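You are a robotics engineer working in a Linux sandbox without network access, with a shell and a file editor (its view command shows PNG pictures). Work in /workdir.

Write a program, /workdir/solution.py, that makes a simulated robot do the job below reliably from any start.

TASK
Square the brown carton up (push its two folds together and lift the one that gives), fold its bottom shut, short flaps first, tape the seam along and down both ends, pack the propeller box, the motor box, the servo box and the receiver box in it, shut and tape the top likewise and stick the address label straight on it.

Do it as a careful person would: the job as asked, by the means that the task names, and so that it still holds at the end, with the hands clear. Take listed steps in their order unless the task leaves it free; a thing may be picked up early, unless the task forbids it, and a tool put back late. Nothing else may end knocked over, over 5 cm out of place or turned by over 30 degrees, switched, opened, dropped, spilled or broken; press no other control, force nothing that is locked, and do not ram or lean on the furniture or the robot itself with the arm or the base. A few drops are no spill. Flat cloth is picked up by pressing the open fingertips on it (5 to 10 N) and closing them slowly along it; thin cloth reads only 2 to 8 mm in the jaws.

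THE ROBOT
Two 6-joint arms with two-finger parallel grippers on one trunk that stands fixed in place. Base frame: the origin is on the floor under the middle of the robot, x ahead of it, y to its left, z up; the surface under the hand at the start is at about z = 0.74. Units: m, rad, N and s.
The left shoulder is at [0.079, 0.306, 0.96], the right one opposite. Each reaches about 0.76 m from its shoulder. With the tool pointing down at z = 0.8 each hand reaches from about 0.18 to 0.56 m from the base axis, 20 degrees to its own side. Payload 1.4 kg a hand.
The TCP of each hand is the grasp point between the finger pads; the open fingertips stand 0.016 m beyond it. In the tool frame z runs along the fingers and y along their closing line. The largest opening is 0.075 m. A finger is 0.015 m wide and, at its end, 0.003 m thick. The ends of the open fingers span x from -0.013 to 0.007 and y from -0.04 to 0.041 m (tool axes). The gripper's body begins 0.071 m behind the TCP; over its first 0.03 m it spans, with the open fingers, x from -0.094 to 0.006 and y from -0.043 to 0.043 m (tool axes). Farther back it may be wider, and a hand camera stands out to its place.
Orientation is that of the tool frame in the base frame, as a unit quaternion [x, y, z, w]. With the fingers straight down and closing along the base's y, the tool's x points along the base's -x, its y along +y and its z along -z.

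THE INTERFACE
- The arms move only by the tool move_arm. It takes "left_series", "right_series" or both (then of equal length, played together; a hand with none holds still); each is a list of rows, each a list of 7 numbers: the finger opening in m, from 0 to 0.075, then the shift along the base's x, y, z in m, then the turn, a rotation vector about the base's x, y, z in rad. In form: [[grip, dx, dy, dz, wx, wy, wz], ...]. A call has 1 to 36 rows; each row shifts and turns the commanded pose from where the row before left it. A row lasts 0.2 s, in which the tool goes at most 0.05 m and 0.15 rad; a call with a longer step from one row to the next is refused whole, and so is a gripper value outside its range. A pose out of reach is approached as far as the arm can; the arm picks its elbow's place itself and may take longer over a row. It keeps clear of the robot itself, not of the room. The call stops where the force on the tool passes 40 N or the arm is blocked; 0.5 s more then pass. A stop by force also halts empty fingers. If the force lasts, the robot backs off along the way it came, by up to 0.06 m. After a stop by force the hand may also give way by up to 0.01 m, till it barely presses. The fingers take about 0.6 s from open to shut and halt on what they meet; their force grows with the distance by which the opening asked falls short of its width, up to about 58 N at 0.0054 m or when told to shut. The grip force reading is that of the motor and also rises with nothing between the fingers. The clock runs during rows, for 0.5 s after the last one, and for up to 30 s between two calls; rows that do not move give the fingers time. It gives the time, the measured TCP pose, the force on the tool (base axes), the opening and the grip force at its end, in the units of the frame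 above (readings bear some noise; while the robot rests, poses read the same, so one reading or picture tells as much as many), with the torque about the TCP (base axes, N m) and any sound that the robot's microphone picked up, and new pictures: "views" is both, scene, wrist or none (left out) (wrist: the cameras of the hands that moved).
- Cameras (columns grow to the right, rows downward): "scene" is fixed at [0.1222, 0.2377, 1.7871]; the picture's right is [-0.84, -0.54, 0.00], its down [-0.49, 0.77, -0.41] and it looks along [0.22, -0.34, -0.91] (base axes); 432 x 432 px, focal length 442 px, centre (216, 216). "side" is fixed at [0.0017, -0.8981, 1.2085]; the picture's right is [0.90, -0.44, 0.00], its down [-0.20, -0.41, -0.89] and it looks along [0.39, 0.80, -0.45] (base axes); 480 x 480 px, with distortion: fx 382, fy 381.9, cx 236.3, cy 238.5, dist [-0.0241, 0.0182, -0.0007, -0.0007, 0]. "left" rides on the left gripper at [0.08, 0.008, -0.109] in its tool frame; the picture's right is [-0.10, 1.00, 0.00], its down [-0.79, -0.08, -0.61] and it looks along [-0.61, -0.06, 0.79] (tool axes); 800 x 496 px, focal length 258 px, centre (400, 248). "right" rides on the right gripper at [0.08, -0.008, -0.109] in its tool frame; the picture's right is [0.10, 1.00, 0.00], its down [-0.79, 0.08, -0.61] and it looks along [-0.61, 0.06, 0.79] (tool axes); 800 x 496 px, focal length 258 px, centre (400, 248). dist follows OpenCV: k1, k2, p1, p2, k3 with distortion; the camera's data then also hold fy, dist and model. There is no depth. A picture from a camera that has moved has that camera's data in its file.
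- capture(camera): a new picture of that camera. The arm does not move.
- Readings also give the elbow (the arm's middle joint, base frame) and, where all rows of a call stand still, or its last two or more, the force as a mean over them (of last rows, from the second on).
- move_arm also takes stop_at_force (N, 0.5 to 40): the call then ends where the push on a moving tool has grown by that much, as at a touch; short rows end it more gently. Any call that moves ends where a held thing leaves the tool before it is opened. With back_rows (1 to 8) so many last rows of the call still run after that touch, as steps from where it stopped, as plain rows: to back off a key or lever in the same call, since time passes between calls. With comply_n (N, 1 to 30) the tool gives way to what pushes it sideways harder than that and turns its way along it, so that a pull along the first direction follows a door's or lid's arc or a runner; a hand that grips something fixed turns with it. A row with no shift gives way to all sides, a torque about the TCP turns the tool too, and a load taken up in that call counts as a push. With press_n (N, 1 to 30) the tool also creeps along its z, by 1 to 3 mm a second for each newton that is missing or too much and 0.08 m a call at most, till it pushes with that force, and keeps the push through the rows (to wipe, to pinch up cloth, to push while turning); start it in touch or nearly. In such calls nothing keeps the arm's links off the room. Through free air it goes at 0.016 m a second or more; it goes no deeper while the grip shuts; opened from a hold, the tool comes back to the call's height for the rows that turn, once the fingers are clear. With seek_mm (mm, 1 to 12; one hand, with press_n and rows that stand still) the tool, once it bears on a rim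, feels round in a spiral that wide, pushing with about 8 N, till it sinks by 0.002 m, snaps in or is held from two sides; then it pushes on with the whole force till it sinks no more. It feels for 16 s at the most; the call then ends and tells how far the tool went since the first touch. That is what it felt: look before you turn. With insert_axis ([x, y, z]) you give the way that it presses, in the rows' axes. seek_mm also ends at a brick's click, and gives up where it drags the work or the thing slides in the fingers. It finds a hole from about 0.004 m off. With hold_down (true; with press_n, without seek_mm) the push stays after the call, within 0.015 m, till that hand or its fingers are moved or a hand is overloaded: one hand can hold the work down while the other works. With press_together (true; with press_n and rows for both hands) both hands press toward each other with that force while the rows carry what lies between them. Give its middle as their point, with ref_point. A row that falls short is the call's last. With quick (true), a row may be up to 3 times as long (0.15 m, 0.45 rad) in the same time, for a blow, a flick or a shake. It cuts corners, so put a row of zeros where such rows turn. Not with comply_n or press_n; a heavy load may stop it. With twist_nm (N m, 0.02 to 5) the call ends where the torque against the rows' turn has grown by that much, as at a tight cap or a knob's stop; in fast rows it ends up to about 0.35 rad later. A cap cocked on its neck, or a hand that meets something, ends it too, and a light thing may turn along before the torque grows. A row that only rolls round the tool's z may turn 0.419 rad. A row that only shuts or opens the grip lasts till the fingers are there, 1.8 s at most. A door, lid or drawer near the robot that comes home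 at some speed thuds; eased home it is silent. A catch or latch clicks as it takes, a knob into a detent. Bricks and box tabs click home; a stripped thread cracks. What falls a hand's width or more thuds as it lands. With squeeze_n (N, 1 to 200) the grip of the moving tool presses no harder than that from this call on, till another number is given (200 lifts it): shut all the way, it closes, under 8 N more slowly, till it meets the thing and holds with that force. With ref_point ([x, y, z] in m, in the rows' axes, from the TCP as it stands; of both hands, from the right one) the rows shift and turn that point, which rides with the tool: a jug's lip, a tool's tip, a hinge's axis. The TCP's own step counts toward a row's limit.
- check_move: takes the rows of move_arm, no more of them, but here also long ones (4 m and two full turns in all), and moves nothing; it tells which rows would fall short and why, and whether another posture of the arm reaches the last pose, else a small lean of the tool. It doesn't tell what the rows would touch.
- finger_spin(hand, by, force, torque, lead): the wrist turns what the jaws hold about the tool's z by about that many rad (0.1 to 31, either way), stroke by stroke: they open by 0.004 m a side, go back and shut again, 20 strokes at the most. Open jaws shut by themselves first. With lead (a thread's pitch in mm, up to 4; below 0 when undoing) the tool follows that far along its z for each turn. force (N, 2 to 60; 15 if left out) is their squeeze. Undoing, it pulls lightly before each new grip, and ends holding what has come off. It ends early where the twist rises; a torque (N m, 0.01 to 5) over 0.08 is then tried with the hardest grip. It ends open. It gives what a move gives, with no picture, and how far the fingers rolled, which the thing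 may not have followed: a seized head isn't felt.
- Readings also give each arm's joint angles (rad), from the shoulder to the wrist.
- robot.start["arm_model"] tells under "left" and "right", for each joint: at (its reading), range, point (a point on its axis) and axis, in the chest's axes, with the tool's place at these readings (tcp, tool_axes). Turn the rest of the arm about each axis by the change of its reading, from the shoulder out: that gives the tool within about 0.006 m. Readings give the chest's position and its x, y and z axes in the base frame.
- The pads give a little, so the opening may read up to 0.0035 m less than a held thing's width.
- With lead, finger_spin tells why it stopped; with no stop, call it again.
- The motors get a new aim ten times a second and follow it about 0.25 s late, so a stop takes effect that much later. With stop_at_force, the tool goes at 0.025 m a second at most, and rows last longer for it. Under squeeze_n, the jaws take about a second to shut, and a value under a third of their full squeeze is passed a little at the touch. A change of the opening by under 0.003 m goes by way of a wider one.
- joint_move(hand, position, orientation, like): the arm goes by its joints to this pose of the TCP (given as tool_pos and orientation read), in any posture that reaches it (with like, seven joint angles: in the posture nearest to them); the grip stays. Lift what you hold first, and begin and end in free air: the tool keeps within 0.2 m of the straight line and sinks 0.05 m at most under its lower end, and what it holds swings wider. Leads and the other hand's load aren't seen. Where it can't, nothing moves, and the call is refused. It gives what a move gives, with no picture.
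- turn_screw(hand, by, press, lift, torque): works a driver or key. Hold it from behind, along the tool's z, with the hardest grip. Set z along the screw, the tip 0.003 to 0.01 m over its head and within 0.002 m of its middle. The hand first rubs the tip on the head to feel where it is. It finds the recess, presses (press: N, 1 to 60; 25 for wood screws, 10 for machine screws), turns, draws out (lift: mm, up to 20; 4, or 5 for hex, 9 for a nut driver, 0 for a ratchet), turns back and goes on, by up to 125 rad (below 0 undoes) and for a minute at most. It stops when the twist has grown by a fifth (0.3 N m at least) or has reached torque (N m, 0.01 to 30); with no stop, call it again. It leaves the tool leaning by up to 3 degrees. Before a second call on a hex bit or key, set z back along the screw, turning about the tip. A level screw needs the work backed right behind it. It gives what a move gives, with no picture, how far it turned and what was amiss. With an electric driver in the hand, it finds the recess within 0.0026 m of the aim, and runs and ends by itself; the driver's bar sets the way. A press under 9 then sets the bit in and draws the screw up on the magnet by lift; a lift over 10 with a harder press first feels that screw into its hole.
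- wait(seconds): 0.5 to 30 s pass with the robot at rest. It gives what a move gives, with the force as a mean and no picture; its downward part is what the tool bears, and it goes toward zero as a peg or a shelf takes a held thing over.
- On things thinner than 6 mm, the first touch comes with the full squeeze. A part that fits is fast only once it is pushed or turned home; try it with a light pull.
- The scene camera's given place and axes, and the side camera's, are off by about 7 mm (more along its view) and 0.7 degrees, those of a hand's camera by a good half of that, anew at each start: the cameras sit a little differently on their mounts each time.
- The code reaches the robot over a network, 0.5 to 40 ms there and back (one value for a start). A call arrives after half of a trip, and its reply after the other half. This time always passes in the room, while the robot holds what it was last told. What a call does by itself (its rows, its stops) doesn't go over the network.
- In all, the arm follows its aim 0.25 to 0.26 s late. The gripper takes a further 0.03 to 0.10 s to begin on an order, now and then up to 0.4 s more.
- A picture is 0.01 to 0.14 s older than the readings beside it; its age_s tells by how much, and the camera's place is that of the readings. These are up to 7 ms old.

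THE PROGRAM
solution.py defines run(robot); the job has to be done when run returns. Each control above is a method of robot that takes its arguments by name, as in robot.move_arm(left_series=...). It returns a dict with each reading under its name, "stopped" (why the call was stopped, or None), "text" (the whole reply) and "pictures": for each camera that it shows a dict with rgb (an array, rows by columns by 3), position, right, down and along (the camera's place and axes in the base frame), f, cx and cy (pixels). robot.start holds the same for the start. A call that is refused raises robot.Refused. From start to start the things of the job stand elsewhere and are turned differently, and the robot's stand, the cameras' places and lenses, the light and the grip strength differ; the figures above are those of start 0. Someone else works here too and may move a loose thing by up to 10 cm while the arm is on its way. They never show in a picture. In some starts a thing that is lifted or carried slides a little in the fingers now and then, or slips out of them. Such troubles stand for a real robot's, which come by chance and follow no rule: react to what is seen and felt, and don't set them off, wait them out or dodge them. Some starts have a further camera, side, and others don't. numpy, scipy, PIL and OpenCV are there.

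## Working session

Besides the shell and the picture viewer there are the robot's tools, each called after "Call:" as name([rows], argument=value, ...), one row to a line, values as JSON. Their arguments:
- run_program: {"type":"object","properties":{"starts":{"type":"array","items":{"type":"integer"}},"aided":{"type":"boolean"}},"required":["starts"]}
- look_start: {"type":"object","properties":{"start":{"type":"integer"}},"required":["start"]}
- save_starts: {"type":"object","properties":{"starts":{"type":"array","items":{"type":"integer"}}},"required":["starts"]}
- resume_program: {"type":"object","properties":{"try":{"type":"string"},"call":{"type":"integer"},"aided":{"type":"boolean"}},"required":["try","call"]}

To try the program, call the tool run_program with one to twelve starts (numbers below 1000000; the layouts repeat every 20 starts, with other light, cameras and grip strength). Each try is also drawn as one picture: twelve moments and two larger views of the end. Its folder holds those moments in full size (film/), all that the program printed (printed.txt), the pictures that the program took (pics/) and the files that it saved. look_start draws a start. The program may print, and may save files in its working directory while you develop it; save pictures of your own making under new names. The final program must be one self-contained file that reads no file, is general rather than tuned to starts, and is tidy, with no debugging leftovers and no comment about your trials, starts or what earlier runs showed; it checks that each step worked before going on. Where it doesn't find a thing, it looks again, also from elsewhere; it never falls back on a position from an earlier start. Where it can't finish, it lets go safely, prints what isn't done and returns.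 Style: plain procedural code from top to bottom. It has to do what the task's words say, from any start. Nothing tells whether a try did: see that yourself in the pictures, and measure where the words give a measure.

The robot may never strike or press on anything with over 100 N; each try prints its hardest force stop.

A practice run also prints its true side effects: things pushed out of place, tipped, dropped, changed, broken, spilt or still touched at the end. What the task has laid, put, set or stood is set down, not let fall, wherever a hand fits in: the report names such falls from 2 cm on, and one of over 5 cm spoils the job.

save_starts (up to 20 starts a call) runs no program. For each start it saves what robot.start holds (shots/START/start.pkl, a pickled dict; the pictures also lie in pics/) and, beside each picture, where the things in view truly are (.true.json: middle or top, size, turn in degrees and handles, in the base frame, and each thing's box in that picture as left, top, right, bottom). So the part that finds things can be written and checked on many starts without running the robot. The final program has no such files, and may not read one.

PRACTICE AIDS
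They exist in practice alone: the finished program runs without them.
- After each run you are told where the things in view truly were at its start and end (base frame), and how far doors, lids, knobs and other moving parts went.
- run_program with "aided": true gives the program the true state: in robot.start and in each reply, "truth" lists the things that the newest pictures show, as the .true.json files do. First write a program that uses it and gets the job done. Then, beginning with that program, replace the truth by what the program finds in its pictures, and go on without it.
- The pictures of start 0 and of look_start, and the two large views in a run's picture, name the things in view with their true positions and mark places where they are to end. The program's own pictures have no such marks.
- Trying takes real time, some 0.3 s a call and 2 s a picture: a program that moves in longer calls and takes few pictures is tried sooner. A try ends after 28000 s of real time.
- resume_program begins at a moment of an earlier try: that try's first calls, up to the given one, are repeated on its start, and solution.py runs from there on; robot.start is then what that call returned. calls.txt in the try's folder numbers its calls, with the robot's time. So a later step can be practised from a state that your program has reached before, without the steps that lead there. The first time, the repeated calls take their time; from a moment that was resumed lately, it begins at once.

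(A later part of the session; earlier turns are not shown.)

View /workdir/tmp/m.png

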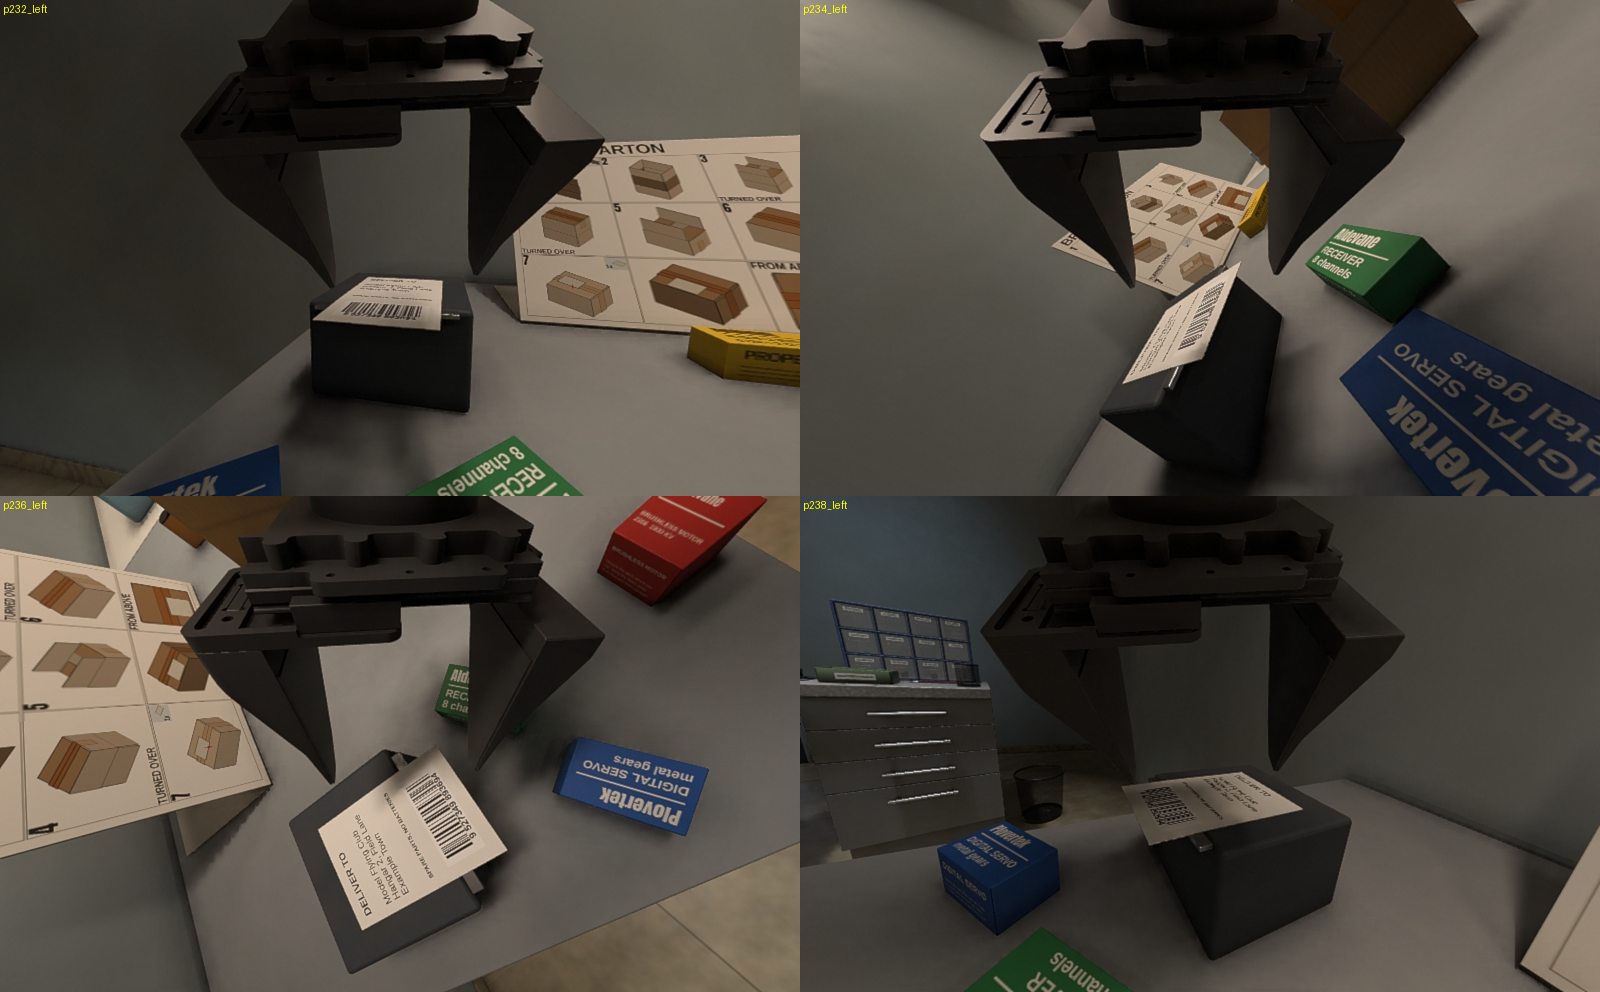

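```bash
cd /workdir; wc -l dev/*.py; cat dev/core.py dev/motion.py
```

```text
   52 dev/body.py
   32 dev/cam.py
   39 dev/clear.py
  108 dev/core.py
   47 dev/data.py
   97 dev/devtools.py
   30 dev/dry.py
  118 dev/fit.py
   39 dev/flaps.py
   94 dev/handle.py
   25 dev/mont.py
  130 dev/motion.py
    8 dev/off.py
  116 dev/plan.py
   11 dev/rd.py
   25 dev/rect.py
  210 dev/survey.py
   41 dev/t_cal.py
   30 dev/t_cal3.py
   12 dev/t_cal4.py
   28 dev/t_cal5.py
    7 dev/t_cal6.py
   31 dev/t_clamp.py
   13 dev/t_flap.py
   11 dev/t_flat.py
   22 dev/t_gun.py
   14 dev/t_gun2.py
   34 dev/t_hold.py
   18 dev/t_lay.py
   14 dev/t_log.py
   22 dev/t_long.py
   13 dev/t_piv.py
   23 dev/t_short.py
   14 dev/t_top.py
   27 dev/t_tum.py
   11 dev/t_vp.py
  128 dev/tape.py
   20 dev/tt.py
 1714 total
import numpy as np
import cv2
from scipy.spatial.transform import Rotation
from scipy.optimize import least_squares

TABLE = 0.74
OPEN = 0.075
HANDS = ("left", "right")
X, Y, Z = np.eye(3)
S = {}
DBG = [lambda *a: 0]


def unit(v):
    v = np.asarray(v, float)
    return v / np.linalg.norm(v)


def turn(vec):
    return cv2.Rodrigues(np.asarray(vec, float))[0]


def rot(axis, degrees):
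    return turn(unit(axis) * np.radians(degrees))


def rotvec(R):
    return Rotation.from_matrix(R).as_rotvec()


def pose(p, R=np.eye(3)):
    T = np.eye(4)
    T[:3, :3] = R
    T[:3, 3] = p
    return T


def inv(T):
    return pose(-T[:3, :3].T @ T[:3, 3], T[:3, :3].T)


def apply(T, points):
    return np.asarray(points, float) @ T[:3, :3].T + T[:3, 3]


def shifted(T, d):
    return pose(T[:3, 3] + d, T[:3, :3])


def aim(z, x):
    """Tool axes with the fingers along z and the camera side toward x."""
    z = unit(z)
    y = unit(np.cross(z, x))
    return np.column_stack([np.cross(y, z), y, z])


def blend(A, B, s):
    return pose(A[:3, 3] + s * (B[:3, 3] - A[:3, 3]), turn(s * rotvec(B[:3, :3] @ A[:3, :3].T)) @ A[:3, :3])


def apart(A, B):
    return np.linalg.norm(B[:3, 3] - A[:3, 3]), np.linalg.norm(rotvec(B[:3, :3] @ A[:3, :3].T))


BASE = {"left": np.array([0.06, 0.3, 0.96]), "right": np.array([0.06, -0.3, 0.96])}
WRIST = np.array([-0.0445, 0.0, -0.1665])
UPPER, FORE, KINK, NECK = 0.264, 0.2523, 0.2403, 0.074
LIMITS = np.array([[-2.5, 2.5], [-1.536, 2.059], [0.035, 3.054], [-1.536, 1.536], [-1.536, 1.536], [-2.059, 2.059]])


def joints(hand, T):
    """Joint angles for a tool pose, and how far (rad) they stay from their ends; below 0 it is out of reach."""
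    w = apply(T, WRIST) - BASE[hand]
    yaw = np.arctan2(w[1], w[0])
    R = turn(-yaw * Z) @ T[:3, :3]
    side = np.arcsin(np.clip(R[1, 2], -1, 1))
    pitch = np.arctan2(R[0, 2], R[2, 2])
    if pitch < -0.5:
        pitch += 2 * np.pi
    local = (turn(pitch * Y) @ turn(-side * X)).T @ R
    roll = np.arctan2(local[1, 0], local[0, 0])
    r = np.hypot(w[0], w[1]) - 0.02 - NECK * np.sin(pitch)
    h = w[2] - NECK * np.cos(pitch)
    c = (r * r + h * h - UPPER ** 2 - FORE ** 2) / (2 * UPPER * FORE)
    bend = np.arccos(np.clip(c, -1, 1))
    shoulder = np.arctan2(r, h) - np.arctan2(FORE * np.sin(bend), UPPER + FORE * np.cos(bend))
    q = np.array([yaw, shoulder, bend + KINK, pitch - shoulder - bend - KINK, side, roll])
    room = min((q - LIMITS[:, 0]).min(), (LIMITS[:, 1] - q).min(), (0.97 - c) * 2)
    return q, room


def links(hand, q):
    """Shoulder, elbow, the two wrist points and the tool pose for these joint angles."""
    Rz = turn(q[0] * Z)
    shoulder = BASE[hand] + Rz @ (0.02 * X)
    elbow = shoulder + Rz @ turn(q[1] * Y) @ (UPPER * Z)
    first = elbow + Rz @ turn((q[1] + q[2] - KINK) * Y) @ (FORE * Z)
    R = Rz @ turn((q[1] + q[2] + q[3]) * Y)
    second = first + R @ (NECK * Z)
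    R = R @ turn(-q[4] * X) @ turn(q[5] * Z)
    return shoulder, elbow, first, second, pose(second - R @ WRIST, R)


def jacobian(hand, q):
    """How the TCP's place and turn change with each joint."""
    T = links(hand, q)[-1]
    near = [links(hand, q + 1e-5 * e)[-1] for e in np.eye(6)]
    return np.column_stack([np.r_[N[:3, 3] - T[:3, 3], rotvec(N[:3, :3] @ T[:3, :3].T)] / 1e-5 for N in near])
from cam import *


class Trouble(Exception):
    """A step did not work."""


def as_read(hand, reading=None):
    r = reading or S["reading"]
    return pose(r[hand + "_tool_pos"], Rotation.from_quat(r[hand + "_orientation"]).as_matrix())


def truly(hand, T, error):
    """Where the tool is when it reads T. error holds six joint offsets and a shift."""
    return shifted(links(hand, joints(hand, T)[0] + error[:6])[-1], error[6:])


def to_read(hand, T):
    error = S["error"][hand]
    return links(hand, joints(hand, shifted(T, -error[6:]))[0] - error[:6])[-1]


def measured(hand):
    return truly(hand, as_read(hand), S["error"][hand])


def force(hand):
    return np.array(S["reading"][hand + "_force"])


def gap(hand):
    return S["reading"][hand + "_finger_gap"]


def aimed(hand):
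    return truly(hand, S["sent"][hand], S["error"][hand])


def begin(robot):
    S.update(robot=robot, reading=robot.start, error={h: np.zeros(9) for h in HANDS}, grey={}, world={}, load={h: np.zeros((0, 4)) for h in HANDS})
    S["sent"] = {h: as_read(h) for h in HANDS}
    S["grip"] = {h: min(OPEN, gap(h)) for h in HANDS}
    S["mount"] = {h: inv(as_read(h)) @ view_of(robot.start["pictures"][h])["T"] for h in HANDS}
    S["mount"].update({c: view_of(p)["T"] for c, p in robot.start["pictures"].items() if c not in HANDS})


def line(A, B, speed=0.2, spin=0.62):
    """The poses, one a row, that lead from A to B."""
    d, a = apart(A, B)
    n = max(1, int(np.ceil(max(d / (0.2 * speed), a / (0.2 * spin)) - 1e-6)))
    return [blend(A, B, (i + 1) / n) for i in range(n)]


def route(hand, stops, speed=0.2, spin=0.62):
    rows, last = [], aimed(hand)
    for T in stops:
        rows += line(last, T, speed, spin)
        last = T
    return rows


def play(paths, grips=None, **options):
    """Play one pose a row for each hand in paths. Tells whether all rows ran."""
    n = max(len(p) for p in paths.values())
    paths = {h: list(p) + [p[-1]] * (n - len(p)) for h, p in paths.items()}
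    grips = {h: np.broadcast_to((grips or {}).get(h, S["grip"][h]), n) for h in paths}
    for h, path in paths.items():
        if min(joints(h, T)[1] for T in path) < -0.08:
            raise Trouble(f"the {h} hand cannot reach that far {min((joints(h, T)[1], i, len(path), list(joints(h, T)[0].round(2))) for i, T in enumerate(path))}")
    for i in range(0, n, 36):
        series = {}
        for h, path in paths.items():
            rows, last = [], S["sent"][h]
            for T, g in zip(path[i:i + 36], grips[h][i:]):
                T = to_read(h, T)
                d, a = apart(last, T)
                T = blend(last, T, min(1, 0.0499 / (d + 1e-9), 0.1499 / (a + 1e-9)))
                rows.append([float(v) for v in (g, *(T[:3, 3] - last[:3, 3]), *rotvec(T[:3, :3] @ last[:3, :3].T))])
                last = T
            series[h + "_series"] = rows
            S["sent"][h], S["grip"][h] = last, rows[-1][0]
        S["reading"] = r = S["robot"].move_arm(**series, **options)
        if r["stopped"] or "short by" in r["text"]:
            for h in paths:
                S["sent"][h] = as_read(h)
            return False
    return True


def go(hand, *stops, grip=None, speed=0.2, spin=0.62, **options):
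    return play({hand: route(hand, stops, speed, spin)}, None if grip is None else {hand: grip}, **options)


def go_both(left, right, grips=None, speed=0.2, spin=0.62, **options):
    """Take both hands through their lists of poses, in step."""
    paths, last = {h: [] for h in HANDS}, {h: aimed(h) for h in HANDS}
    for pair in zip(left, right):
        n = max(len(line(last[h], T, speed, spin)) for h, T in zip(HANDS, pair))
        for h, T in zip(HANDS, pair):
            paths[h] += [blend(last[h], T, (i + 1) / n) for i in range(n)]
            last[h] = T
    return play(paths, grips, **options)


def settle(goals, within=0.002, tries=2):
    """Correct what the soft joints leave short of these poses. Gives each hand's lead, the shift that its aim needs."""
    for _ in range(tries):
        paths = {}
        for h, T in goals.items():
            now, A = measured(h), aimed(h)
            d, a = apart(now, T)
            if d > within or a > 0.03:
                paths[h] = line(A, pose(A[:3, 3] + T[:3, 3] - now[:3, 3], T[:3, :3] @ now[:3, :3].T @ A[:3, :3]))
        if paths:
            play(paths)
    return {h: aimed(h)[:3, 3] - T[:3, 3] for h, T in goals.items()}


def tip(point, R):
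    """The tool pose that has the fingertips' middle at this point."""
    return pose(point - R @ [-0.0025, 0, 0.016], R)


STIFF = np.array([250, 250, 200, 12, 14, 9])


def bearing(hand, T, push, point=(-0.0025, 0, 0.016)):
    """The aim that makes the soft arm stand at T while that point of the tool pushes with this force."""
    q = joints(hand, T)[0]
    return links(hand, q + jacobian(hand, q).T @ np.r_[push, np.cross(T[:3, :3] @ point, push)] / STIFF)[-1]
```

```bash
cd /workdir; cat dev/plan.py dev/handle.py dev/flaps.py
```

```text
from survey import *

MARGIN = 0.025
FINGER = np.array([[-0.0025, 0.002, 0.009, 0.008], [-0.005, 0.004, -0.005, 0.011], [-0.003, 0.006, -0.022, 0.011], [-0.022, 0.006, -0.024, 0.012],
                   *[[x, 0.01, -0.043, 0.012] for x in (-0.004, -0.022, -0.04)], *[[x, 0.008, -0.062, 0.014] for x in np.linspace(-0.085, -0.004, 5)]])
PALM = np.array([*[[x, y, -0.08, 0.021] for x in (-0.06, -0.03) for y in (-0.025, 0, 0.025)], *[[-0.0445, 0, z, 0.033] for z in (-0.11, -0.14, -0.17)],
                 [0.092, 0, -0.123, 0.027], *[[x, 0, -0.13, 0.012] for x in (0.005, 0.03, 0.055)]])
GIRTH = np.r_[0.033, 0.035, 0.035, [0.042] * 8]


def block(T, lo, hi):
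    """A box to keep clear of, given by two corners in the frame T."""
    return inv(T @ pose(np.add(lo, hi) / 2)), np.abs(np.subtract(hi, lo)) / 2


def balls(hand, q, opening):
    """Middles and radii of spheres that cover the arm, the hand and what it holds."""
    shoulder, elbow, first, second, T = links(hand, q)
    finger = FINGER + [0, opening / 2, 0, 0]
    own = np.vstack([finger, finger * [1, -1, 1, 1], PALM, S["load"][hand]])
    out = np.cross(unit(second - first), [-np.sin(q[0]), np.cos(q[0]), 0])
    arm = [second, second + 0.06 * out, (first + second) / 2, *np.linspace(first, elbow, 6), *np.linspace(elbow, shoulder, 4)[1:3]]
    return np.vstack([apply(T, own[:, :3]), arm]), np.r_[own[:, 3], GIRTH]


def gauge(hand, ignore=()):
    """A function that tells how far the arm's spheres stay from the things known, the other arm and its own upper arm."""
    blocks = [b for name, part in S["world"].items() if name not in ignore for b in part]
    frames, halves = np.array([b[0][:3] for b in blocks]), np.array([b[1] for b in blocks])
    other = HANDS[hand == "left"]
    centres, sizes = balls(other, joints(other, aimed(other))[0], gap(other))

    def distance(points, radii):
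        d = np.abs(np.einsum("bij,pj->pbi", frames[:, :, :3], points) + frames[:, :, 3]) - halves
        d = (np.linalg.norm(np.maximum(d, 0), axis=2) + np.minimum(d.max(2), 0)).min(1)
        if other not in ignore:
            d = np.minimum(d, (np.linalg.norm(points[:, None] - centres, axis=2) - sizes).min(1))
        upper = np.vstack([points[-3:], BASE[hand], BASE[hand] - 0.06 * Z])
        d[:-10] = np.minimum(d[:-10], np.linalg.norm(points[:-10, None] - upper, axis=2).min(1) - 0.05)
        return d - radii

    return distance


def way(hand, q0, q1, opening):
    """Joint angles that lead from q0 to q1 clear of everything, or None."""
    distance = gauge(hand)
    ends = [(p, distance(p, r)) for p, r in (balls(hand, q, opening) for q in (q0, q1))]
    lever = np.array([0.5, 0.5, 0.45, 0.25, 0.2, 0.12]) + 0.2 * bool(len(S["load"][hand]))

    def free(a, b):
        s, length = 0, np.linalg.norm((b - a) * lever) + 1e-9
        while True:
            p, r = balls(hand, a + s * (b - a), opening)
            need = np.min([d - 0.002 + 0.15 * np.linalg.norm(p - at, axis=1) for at, d in ends], 0)
            spare = (distance(p, r) - np.minimum(need, MARGIN)).min()
            if spare < 0 or s == 1:
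                return spare >= 0
            s = min(1, s + (0.01 + spare) / length)

    if free(q0, q1):
        return [q0, q1]
    chance, trees, found = np.random.default_rng(0), [[[q0]], [[q1]]], []
    for i in range(3000):
        mine, others = trees[i % 2], trees[1 - i % 2]
        q = mine[chance.integers(len(mine))][-1] + chance.normal(0, chance.uniform(0.01, 0.1), 6) / lever
        q = np.clip(q, LIMITS[:, 0] + [0, 0, 0.5, 0, 0, 0] + 0.03, LIMITS[:, 1] - 0.03)
        a, b = (min(tree, key=lambda path: np.linalg.norm((path[-1] - q) * lever)) for tree in (mine, others))
        if free(a[-1], q):
            mine.append(a + [q])
            if free(q, b[-1]):
                found.append((a + [q] + b[::-1])[::1 - 2 * (i % 2)])
        if len(found) > 3 or (found and i > 400):
            break
    if not found:
        return None
    path = min(found, key=lambda p: np.linalg.norm(np.diff(p, axis=0) * lever, axis=1).sum())
    for _ in range(2):
        path, short = [a + s * (b - a) for a, b in zip(path, path[1:]) for s in (0, 0.5)] + path[-1:], []
        while len(path) > 1:
            short.append(path[0])
            path = path[next((k for k in range(len(path) - 1, 1, -1) if free(path[0], path[k])), 1):]
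        path = (short + path)[::-1]
    return path


def travel(hand, T, grip=None, pace=1):
    """Take the hand through free air to this pose."""
    q, room = joints(hand, T)
    path = way(hand, joints(hand, aimed(hand))[0], q, max(gap(hand), grip or 0)) if room > -0.05 else None
    if path is None:
        raise Trouble(f"the {hand} hand finds no free way")
    rows = [row for a, b in zip(path, path[1:]) for row in sweep(hand, a, b, pace)]
    if not play({hand: rows}, None if grip is None else {hand: grip}):
        raise Trouble(f"the {hand} hand was stopped on its way")


def carton_blocks(F, top, near=0, far=0, left=0, right=0):
    """The walls of the carton that stands at F, and its upper flaps at these angles."""
    blocks = []
    for n, half, width, angle in ((-X, WIDE, LONG, near), (X, WIDE, LONG, far), (Y, LONG, WIDE, left), (-Y, LONG, WIDE, right)):
        H = F @ pose(half / 2 * n + top * Z, np.column_stack([n, np.cross(Z, n), Z]))
        blocks += [block(H, (0, -width / 2 - BOARD, -top), (BOARD, width / 2 + BOARD, 0)),
                   block(H @ pose([0, 0, 0], rot(Y, -angle)), (0, -width / 2, 0), (BOARD, width / 2, FLAP))]
    return blocks


def room_blocks(K):
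    """The table, the robot's stand and the leaflet behind the place where the flat carton lay."""
    return [block(np.eye(4), (-1, -2, 0.5), (2, 2, TABLE)), block(np.eye(4), BEAM[0], BEAM[-1]), block(np.eye(4), (-0.08, -0.03, 0.8), (-0.015, 0.03, 1.8)),
            block(K @ pose([0.255, 0, 0], rot(Y, 18)), (0, -0.3, 0), (0.2, 0.3, 0.36))]


def axes(azimuth, lean, roll=0):
    """Tool axes with the fingers leaning from straight down toward this azimuth. With no roll the camera is behind them."""
    return rot(Z, azimuth) @ rot(Y, -lean) @ aim(-Z, -X) @ rot(Z, roll)
from plan import *

END = LONG / 2 + BOARD


def heading(C):
    return np.arctan2(-C[0, 1], C[1, 1])


def clamp_axes(lean, pitch):
    n = rot(Y, pitch) @ Z
    b = np.radians(lean)
    return aim(n * np.sin(b) - Y * np.cos(b), n * np.cos(b) + Y * np.sin(b))


def fingertip(T):
    return apply(T, [-0.0025, 0, 0.016])


def tumble(C, spot, shut):
    """Take the carton by its ends, turn it a quarter turn away from the robot and set it down at spot (x, y, yaw)."""
    start = np.array([*C[:2, 3], heading(C)])
    R = turn(-start[2] * Z) @ C[:3, :3]
    phi = 90 * round(np.arctan2(R[0, 2], R[2, 2]) / (np.pi / 2))
    corners = cuboid((-0.0885, -END, -0.0545 if shut else -0.136), (0.0885, END, 0.136))
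    grasp, push = (0.01 * Z, 14) if shut else (0 * Z, 12)
    lead, twist = np.zeros((2, 3)), np.zeros(3)

    def hands(t, lift, off=0):
        """From t = -1 to 0 the carton swings to its new yaw, from 0 to 1 it tips over."""
        F = frame(*(start + max(t, 0) * (spot - start))[:2], np.interp(t, [-1, 0, 1], [start[2], min(start[2], spot[2]), spot[2]]))
        turned = rot(Y, phi + 90 * max(t, 0))
        middle = (lift - (corners @ turned[2]).min()) * Z + turned @ grasp
        return (F @ tip(middle + (END + 0.0045 + off) * Y, clamp_axes(33, 122 + 90 * max(t, 0))),
                tip(apply(F, middle - (END + 0.003 + off) * Y), axes(max(76, np.degrees(heading(F)) + 55), 58, 80)), F[:3, 1])

    def carry(steps, force, speed):
        poses = [(bearing("left", pose(L[:3, 3] + lead[0], turn(twist) @ L[:3, :3]), -force * a), bearing("right", shifted(R, lead[1]), force * a))
                 for L, R, a in (hands(*step) for step in steps)]
        go_both(*zip(*poses), speed=speed, spin=5 * speed)
        L, R, a = hands(*steps[-1])
        miss = np.array([fingertip(T) - fingertip(measured(h)) for h, T in zip(HANDS, (L, R))])
        lead[:] += 0.6 * (miss - np.outer(miss @ a, a))
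        twist[:] += 0.6 * rotvec(L[:3, :3] @ measured("left")[:3, :3].T)
        DBG[0](steps[-1], miss)
        return (miss[1] - miss[0]) @ a

    S["world"]["carton"] = [block(C, corners[0], corners[-1])]
    ready = dict(zip(HANDS, hands(-1, 0, 0.025)))
    for hand in HANDS:
        travel(hand, ready[hand], OPEN * (hand == "left"))
    ahead = settle(ready)
    go_both(*[[shifted(T, ahead[h])] for h, T in zip(HANDS, hands(-1, 0, -0.003))], speed=0.04)
    carry([(-1, 0)], push, 0.04)
    carry([(-1, 0.02), (-0.5, 0.02), (0, 0.02)], push, 0.06)
    for part in np.linspace(0, 1, 10)[1:].reshape(3, 3):
        carry([(t, 0.025) for t in part], push, 0.08)
    carry([(1, 0.016)], push, 0.04)
    carry([(1, 0.007)], push, 0.04)
    carry([(1, 0.005)], 0, 0.04)
    go_both(*zip(hands(1, 0.005, 0.03)[:2]), speed=0.06)
    S["world"]["carton"] = [block(frame(*spot) @ pose(-(corners @ rot(Y, phi + 90)[2]).min() * Z, rot(Y, phi + 90)), corners[0], corners[-1])]


def pinch_pose(hand, F, top, off=0, bent=1):
    """The jaws round the upright short flap on this hand's side."""
    side, lean, slant = (1, 22, 18) if hand == "left" else (-1, 0, 38)
    return F @ pose([0, side * (LONG + BOARD) / 2, top + off] + rot(X, -lean * bent) @ (0.066 * Z), rot(X, -lean) @ axes(0, slant))


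def set_square(F, top, spot):
    """Take the standing carton by its short flaps and set it down square at spot (x, y, yaw)."""
    start = np.array([*F[:2, 3], heading(F)])
    above = {h: pinch_pose(h, F, top, 0.06, 0.3) for h in HANDS}
    for hand in HANDS:
        travel(hand, above[hand], OPEN)
    lead = settle(above)

    def hands(*steps, **options):
        go_both(*[[shifted(pinch_pose(h, frame(*(start + t * (spot - start))), top, off, bent), lead[h]) for t, off, bent in steps] for h in HANDS], **options)

    hands((0, 0, 0.3), speed=0.1)
    go("right", aimed("right"), grip=0, squeeze_n=200)
    hands((0, 0, 1), grips={"left": 0.02}, speed=0.04)
    go("left", aimed("left"), grip=0, squeeze_n=200)
    DBG[0]((0,), np.array([gap(h) for h in HANDS]))
    hands(*[(t, 0.012, 1) for t in np.linspace(0, 1, 5)], speed=0.06, spin=0.3)
    lead = settle({h: pinch_pose(h, frame(*spot), top, 0.012) for h in HANDS})
    hands((1, -0.001, 1), speed=0.04)
    DBG[0]((1,), np.array([gap(h) for h in HANDS]))
    go("left", aimed("left"), grip=0.02)
    hands((1, -0.001, 0), speed=0.04)
    hands((1, -0.001, 0), grips={h: 0.06 for h in HANDS})
    hands((1, 0.06, 0), speed=0.1)
from handle import *


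def on_flap(top, n, angle, out, along, off=0):
    """The point over the flap of the wall that faces n, that far out from its hinge, and the flap's outer normal."""
    up, normal = (rot(np.cross(n, Z), angle) @ v for v in (Z, n))
    hinge = n * (WIDE / 2, LONG / 2, 0) + (top - BOARD * abs(n[1])) * Z
    return hinge + out * up + along * np.abs(np.cross(n, Z)) + (BOARD + 0.004 + off) * normal, normal


def short_pose(hand, F, top, angle, off=0, push=0):
    at = lambda *values: np.interp(angle, [0, 45, 90, 150], values)
    if hand == "left":
        n, along, R = Y, 0, axes(-80, at(60, 45, 35, 22), 0)
    else:
        n, along, R = -Y, -0.01, axes(at(34, 39, 44, 50), at(55, 35, 22, 5), at(80, 50, 20, 0))
    p, normal = on_flap(top, n, angle, at(0.062, 0.062, 0.06, 0.052), along, off)
    return bearing(hand, F @ tip(p, R), -push * F[:3, :3] @ normal)


def long_pose(hand, F, top, angle, off=0, push=0):
    at = lambda *values: np.interp(angle, [0, 45, 90], values)
    if hand == "left":
        n, along, R = X, 0.07, axes(at(-114, -112, -110), at(68, 60, 52), at(-80, -45, -10))
    else:
        n, along, R = -X, 0.06, axes(at(15, 25, 35), at(40, 45, 48), 0)
    p, normal = on_flap(top, n, angle, 0.06, along, off)
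    return bearing(hand, F @ tip(p, R), -push * F[:3, :3] @ normal)


def crease(place, F, top, angles, push, seconds):
    """Bend a pair of flaps through these angles, hold them there so that the creases set, and let them come back."""
    ready = {h: place(h, F, top, 0, 0.02) for h in HANDS}
    for hand in HANDS[::-1]:
        travel(hand, ready[hand], 0)
    settle(ready)
    go_both(*[[place(h, F, top, a, 0, push * min(1, a / 30)) for a in angles] for h in HANDS], speed=0.06)
    S["reading"] = S["robot"].wait(seconds=seconds)
    go_both(*[[place(h, F, top, a) for a in np.linspace(angles[-1], angles[-1] / 3, 5)[1:]] for h in HANDS], speed=0.09)
```

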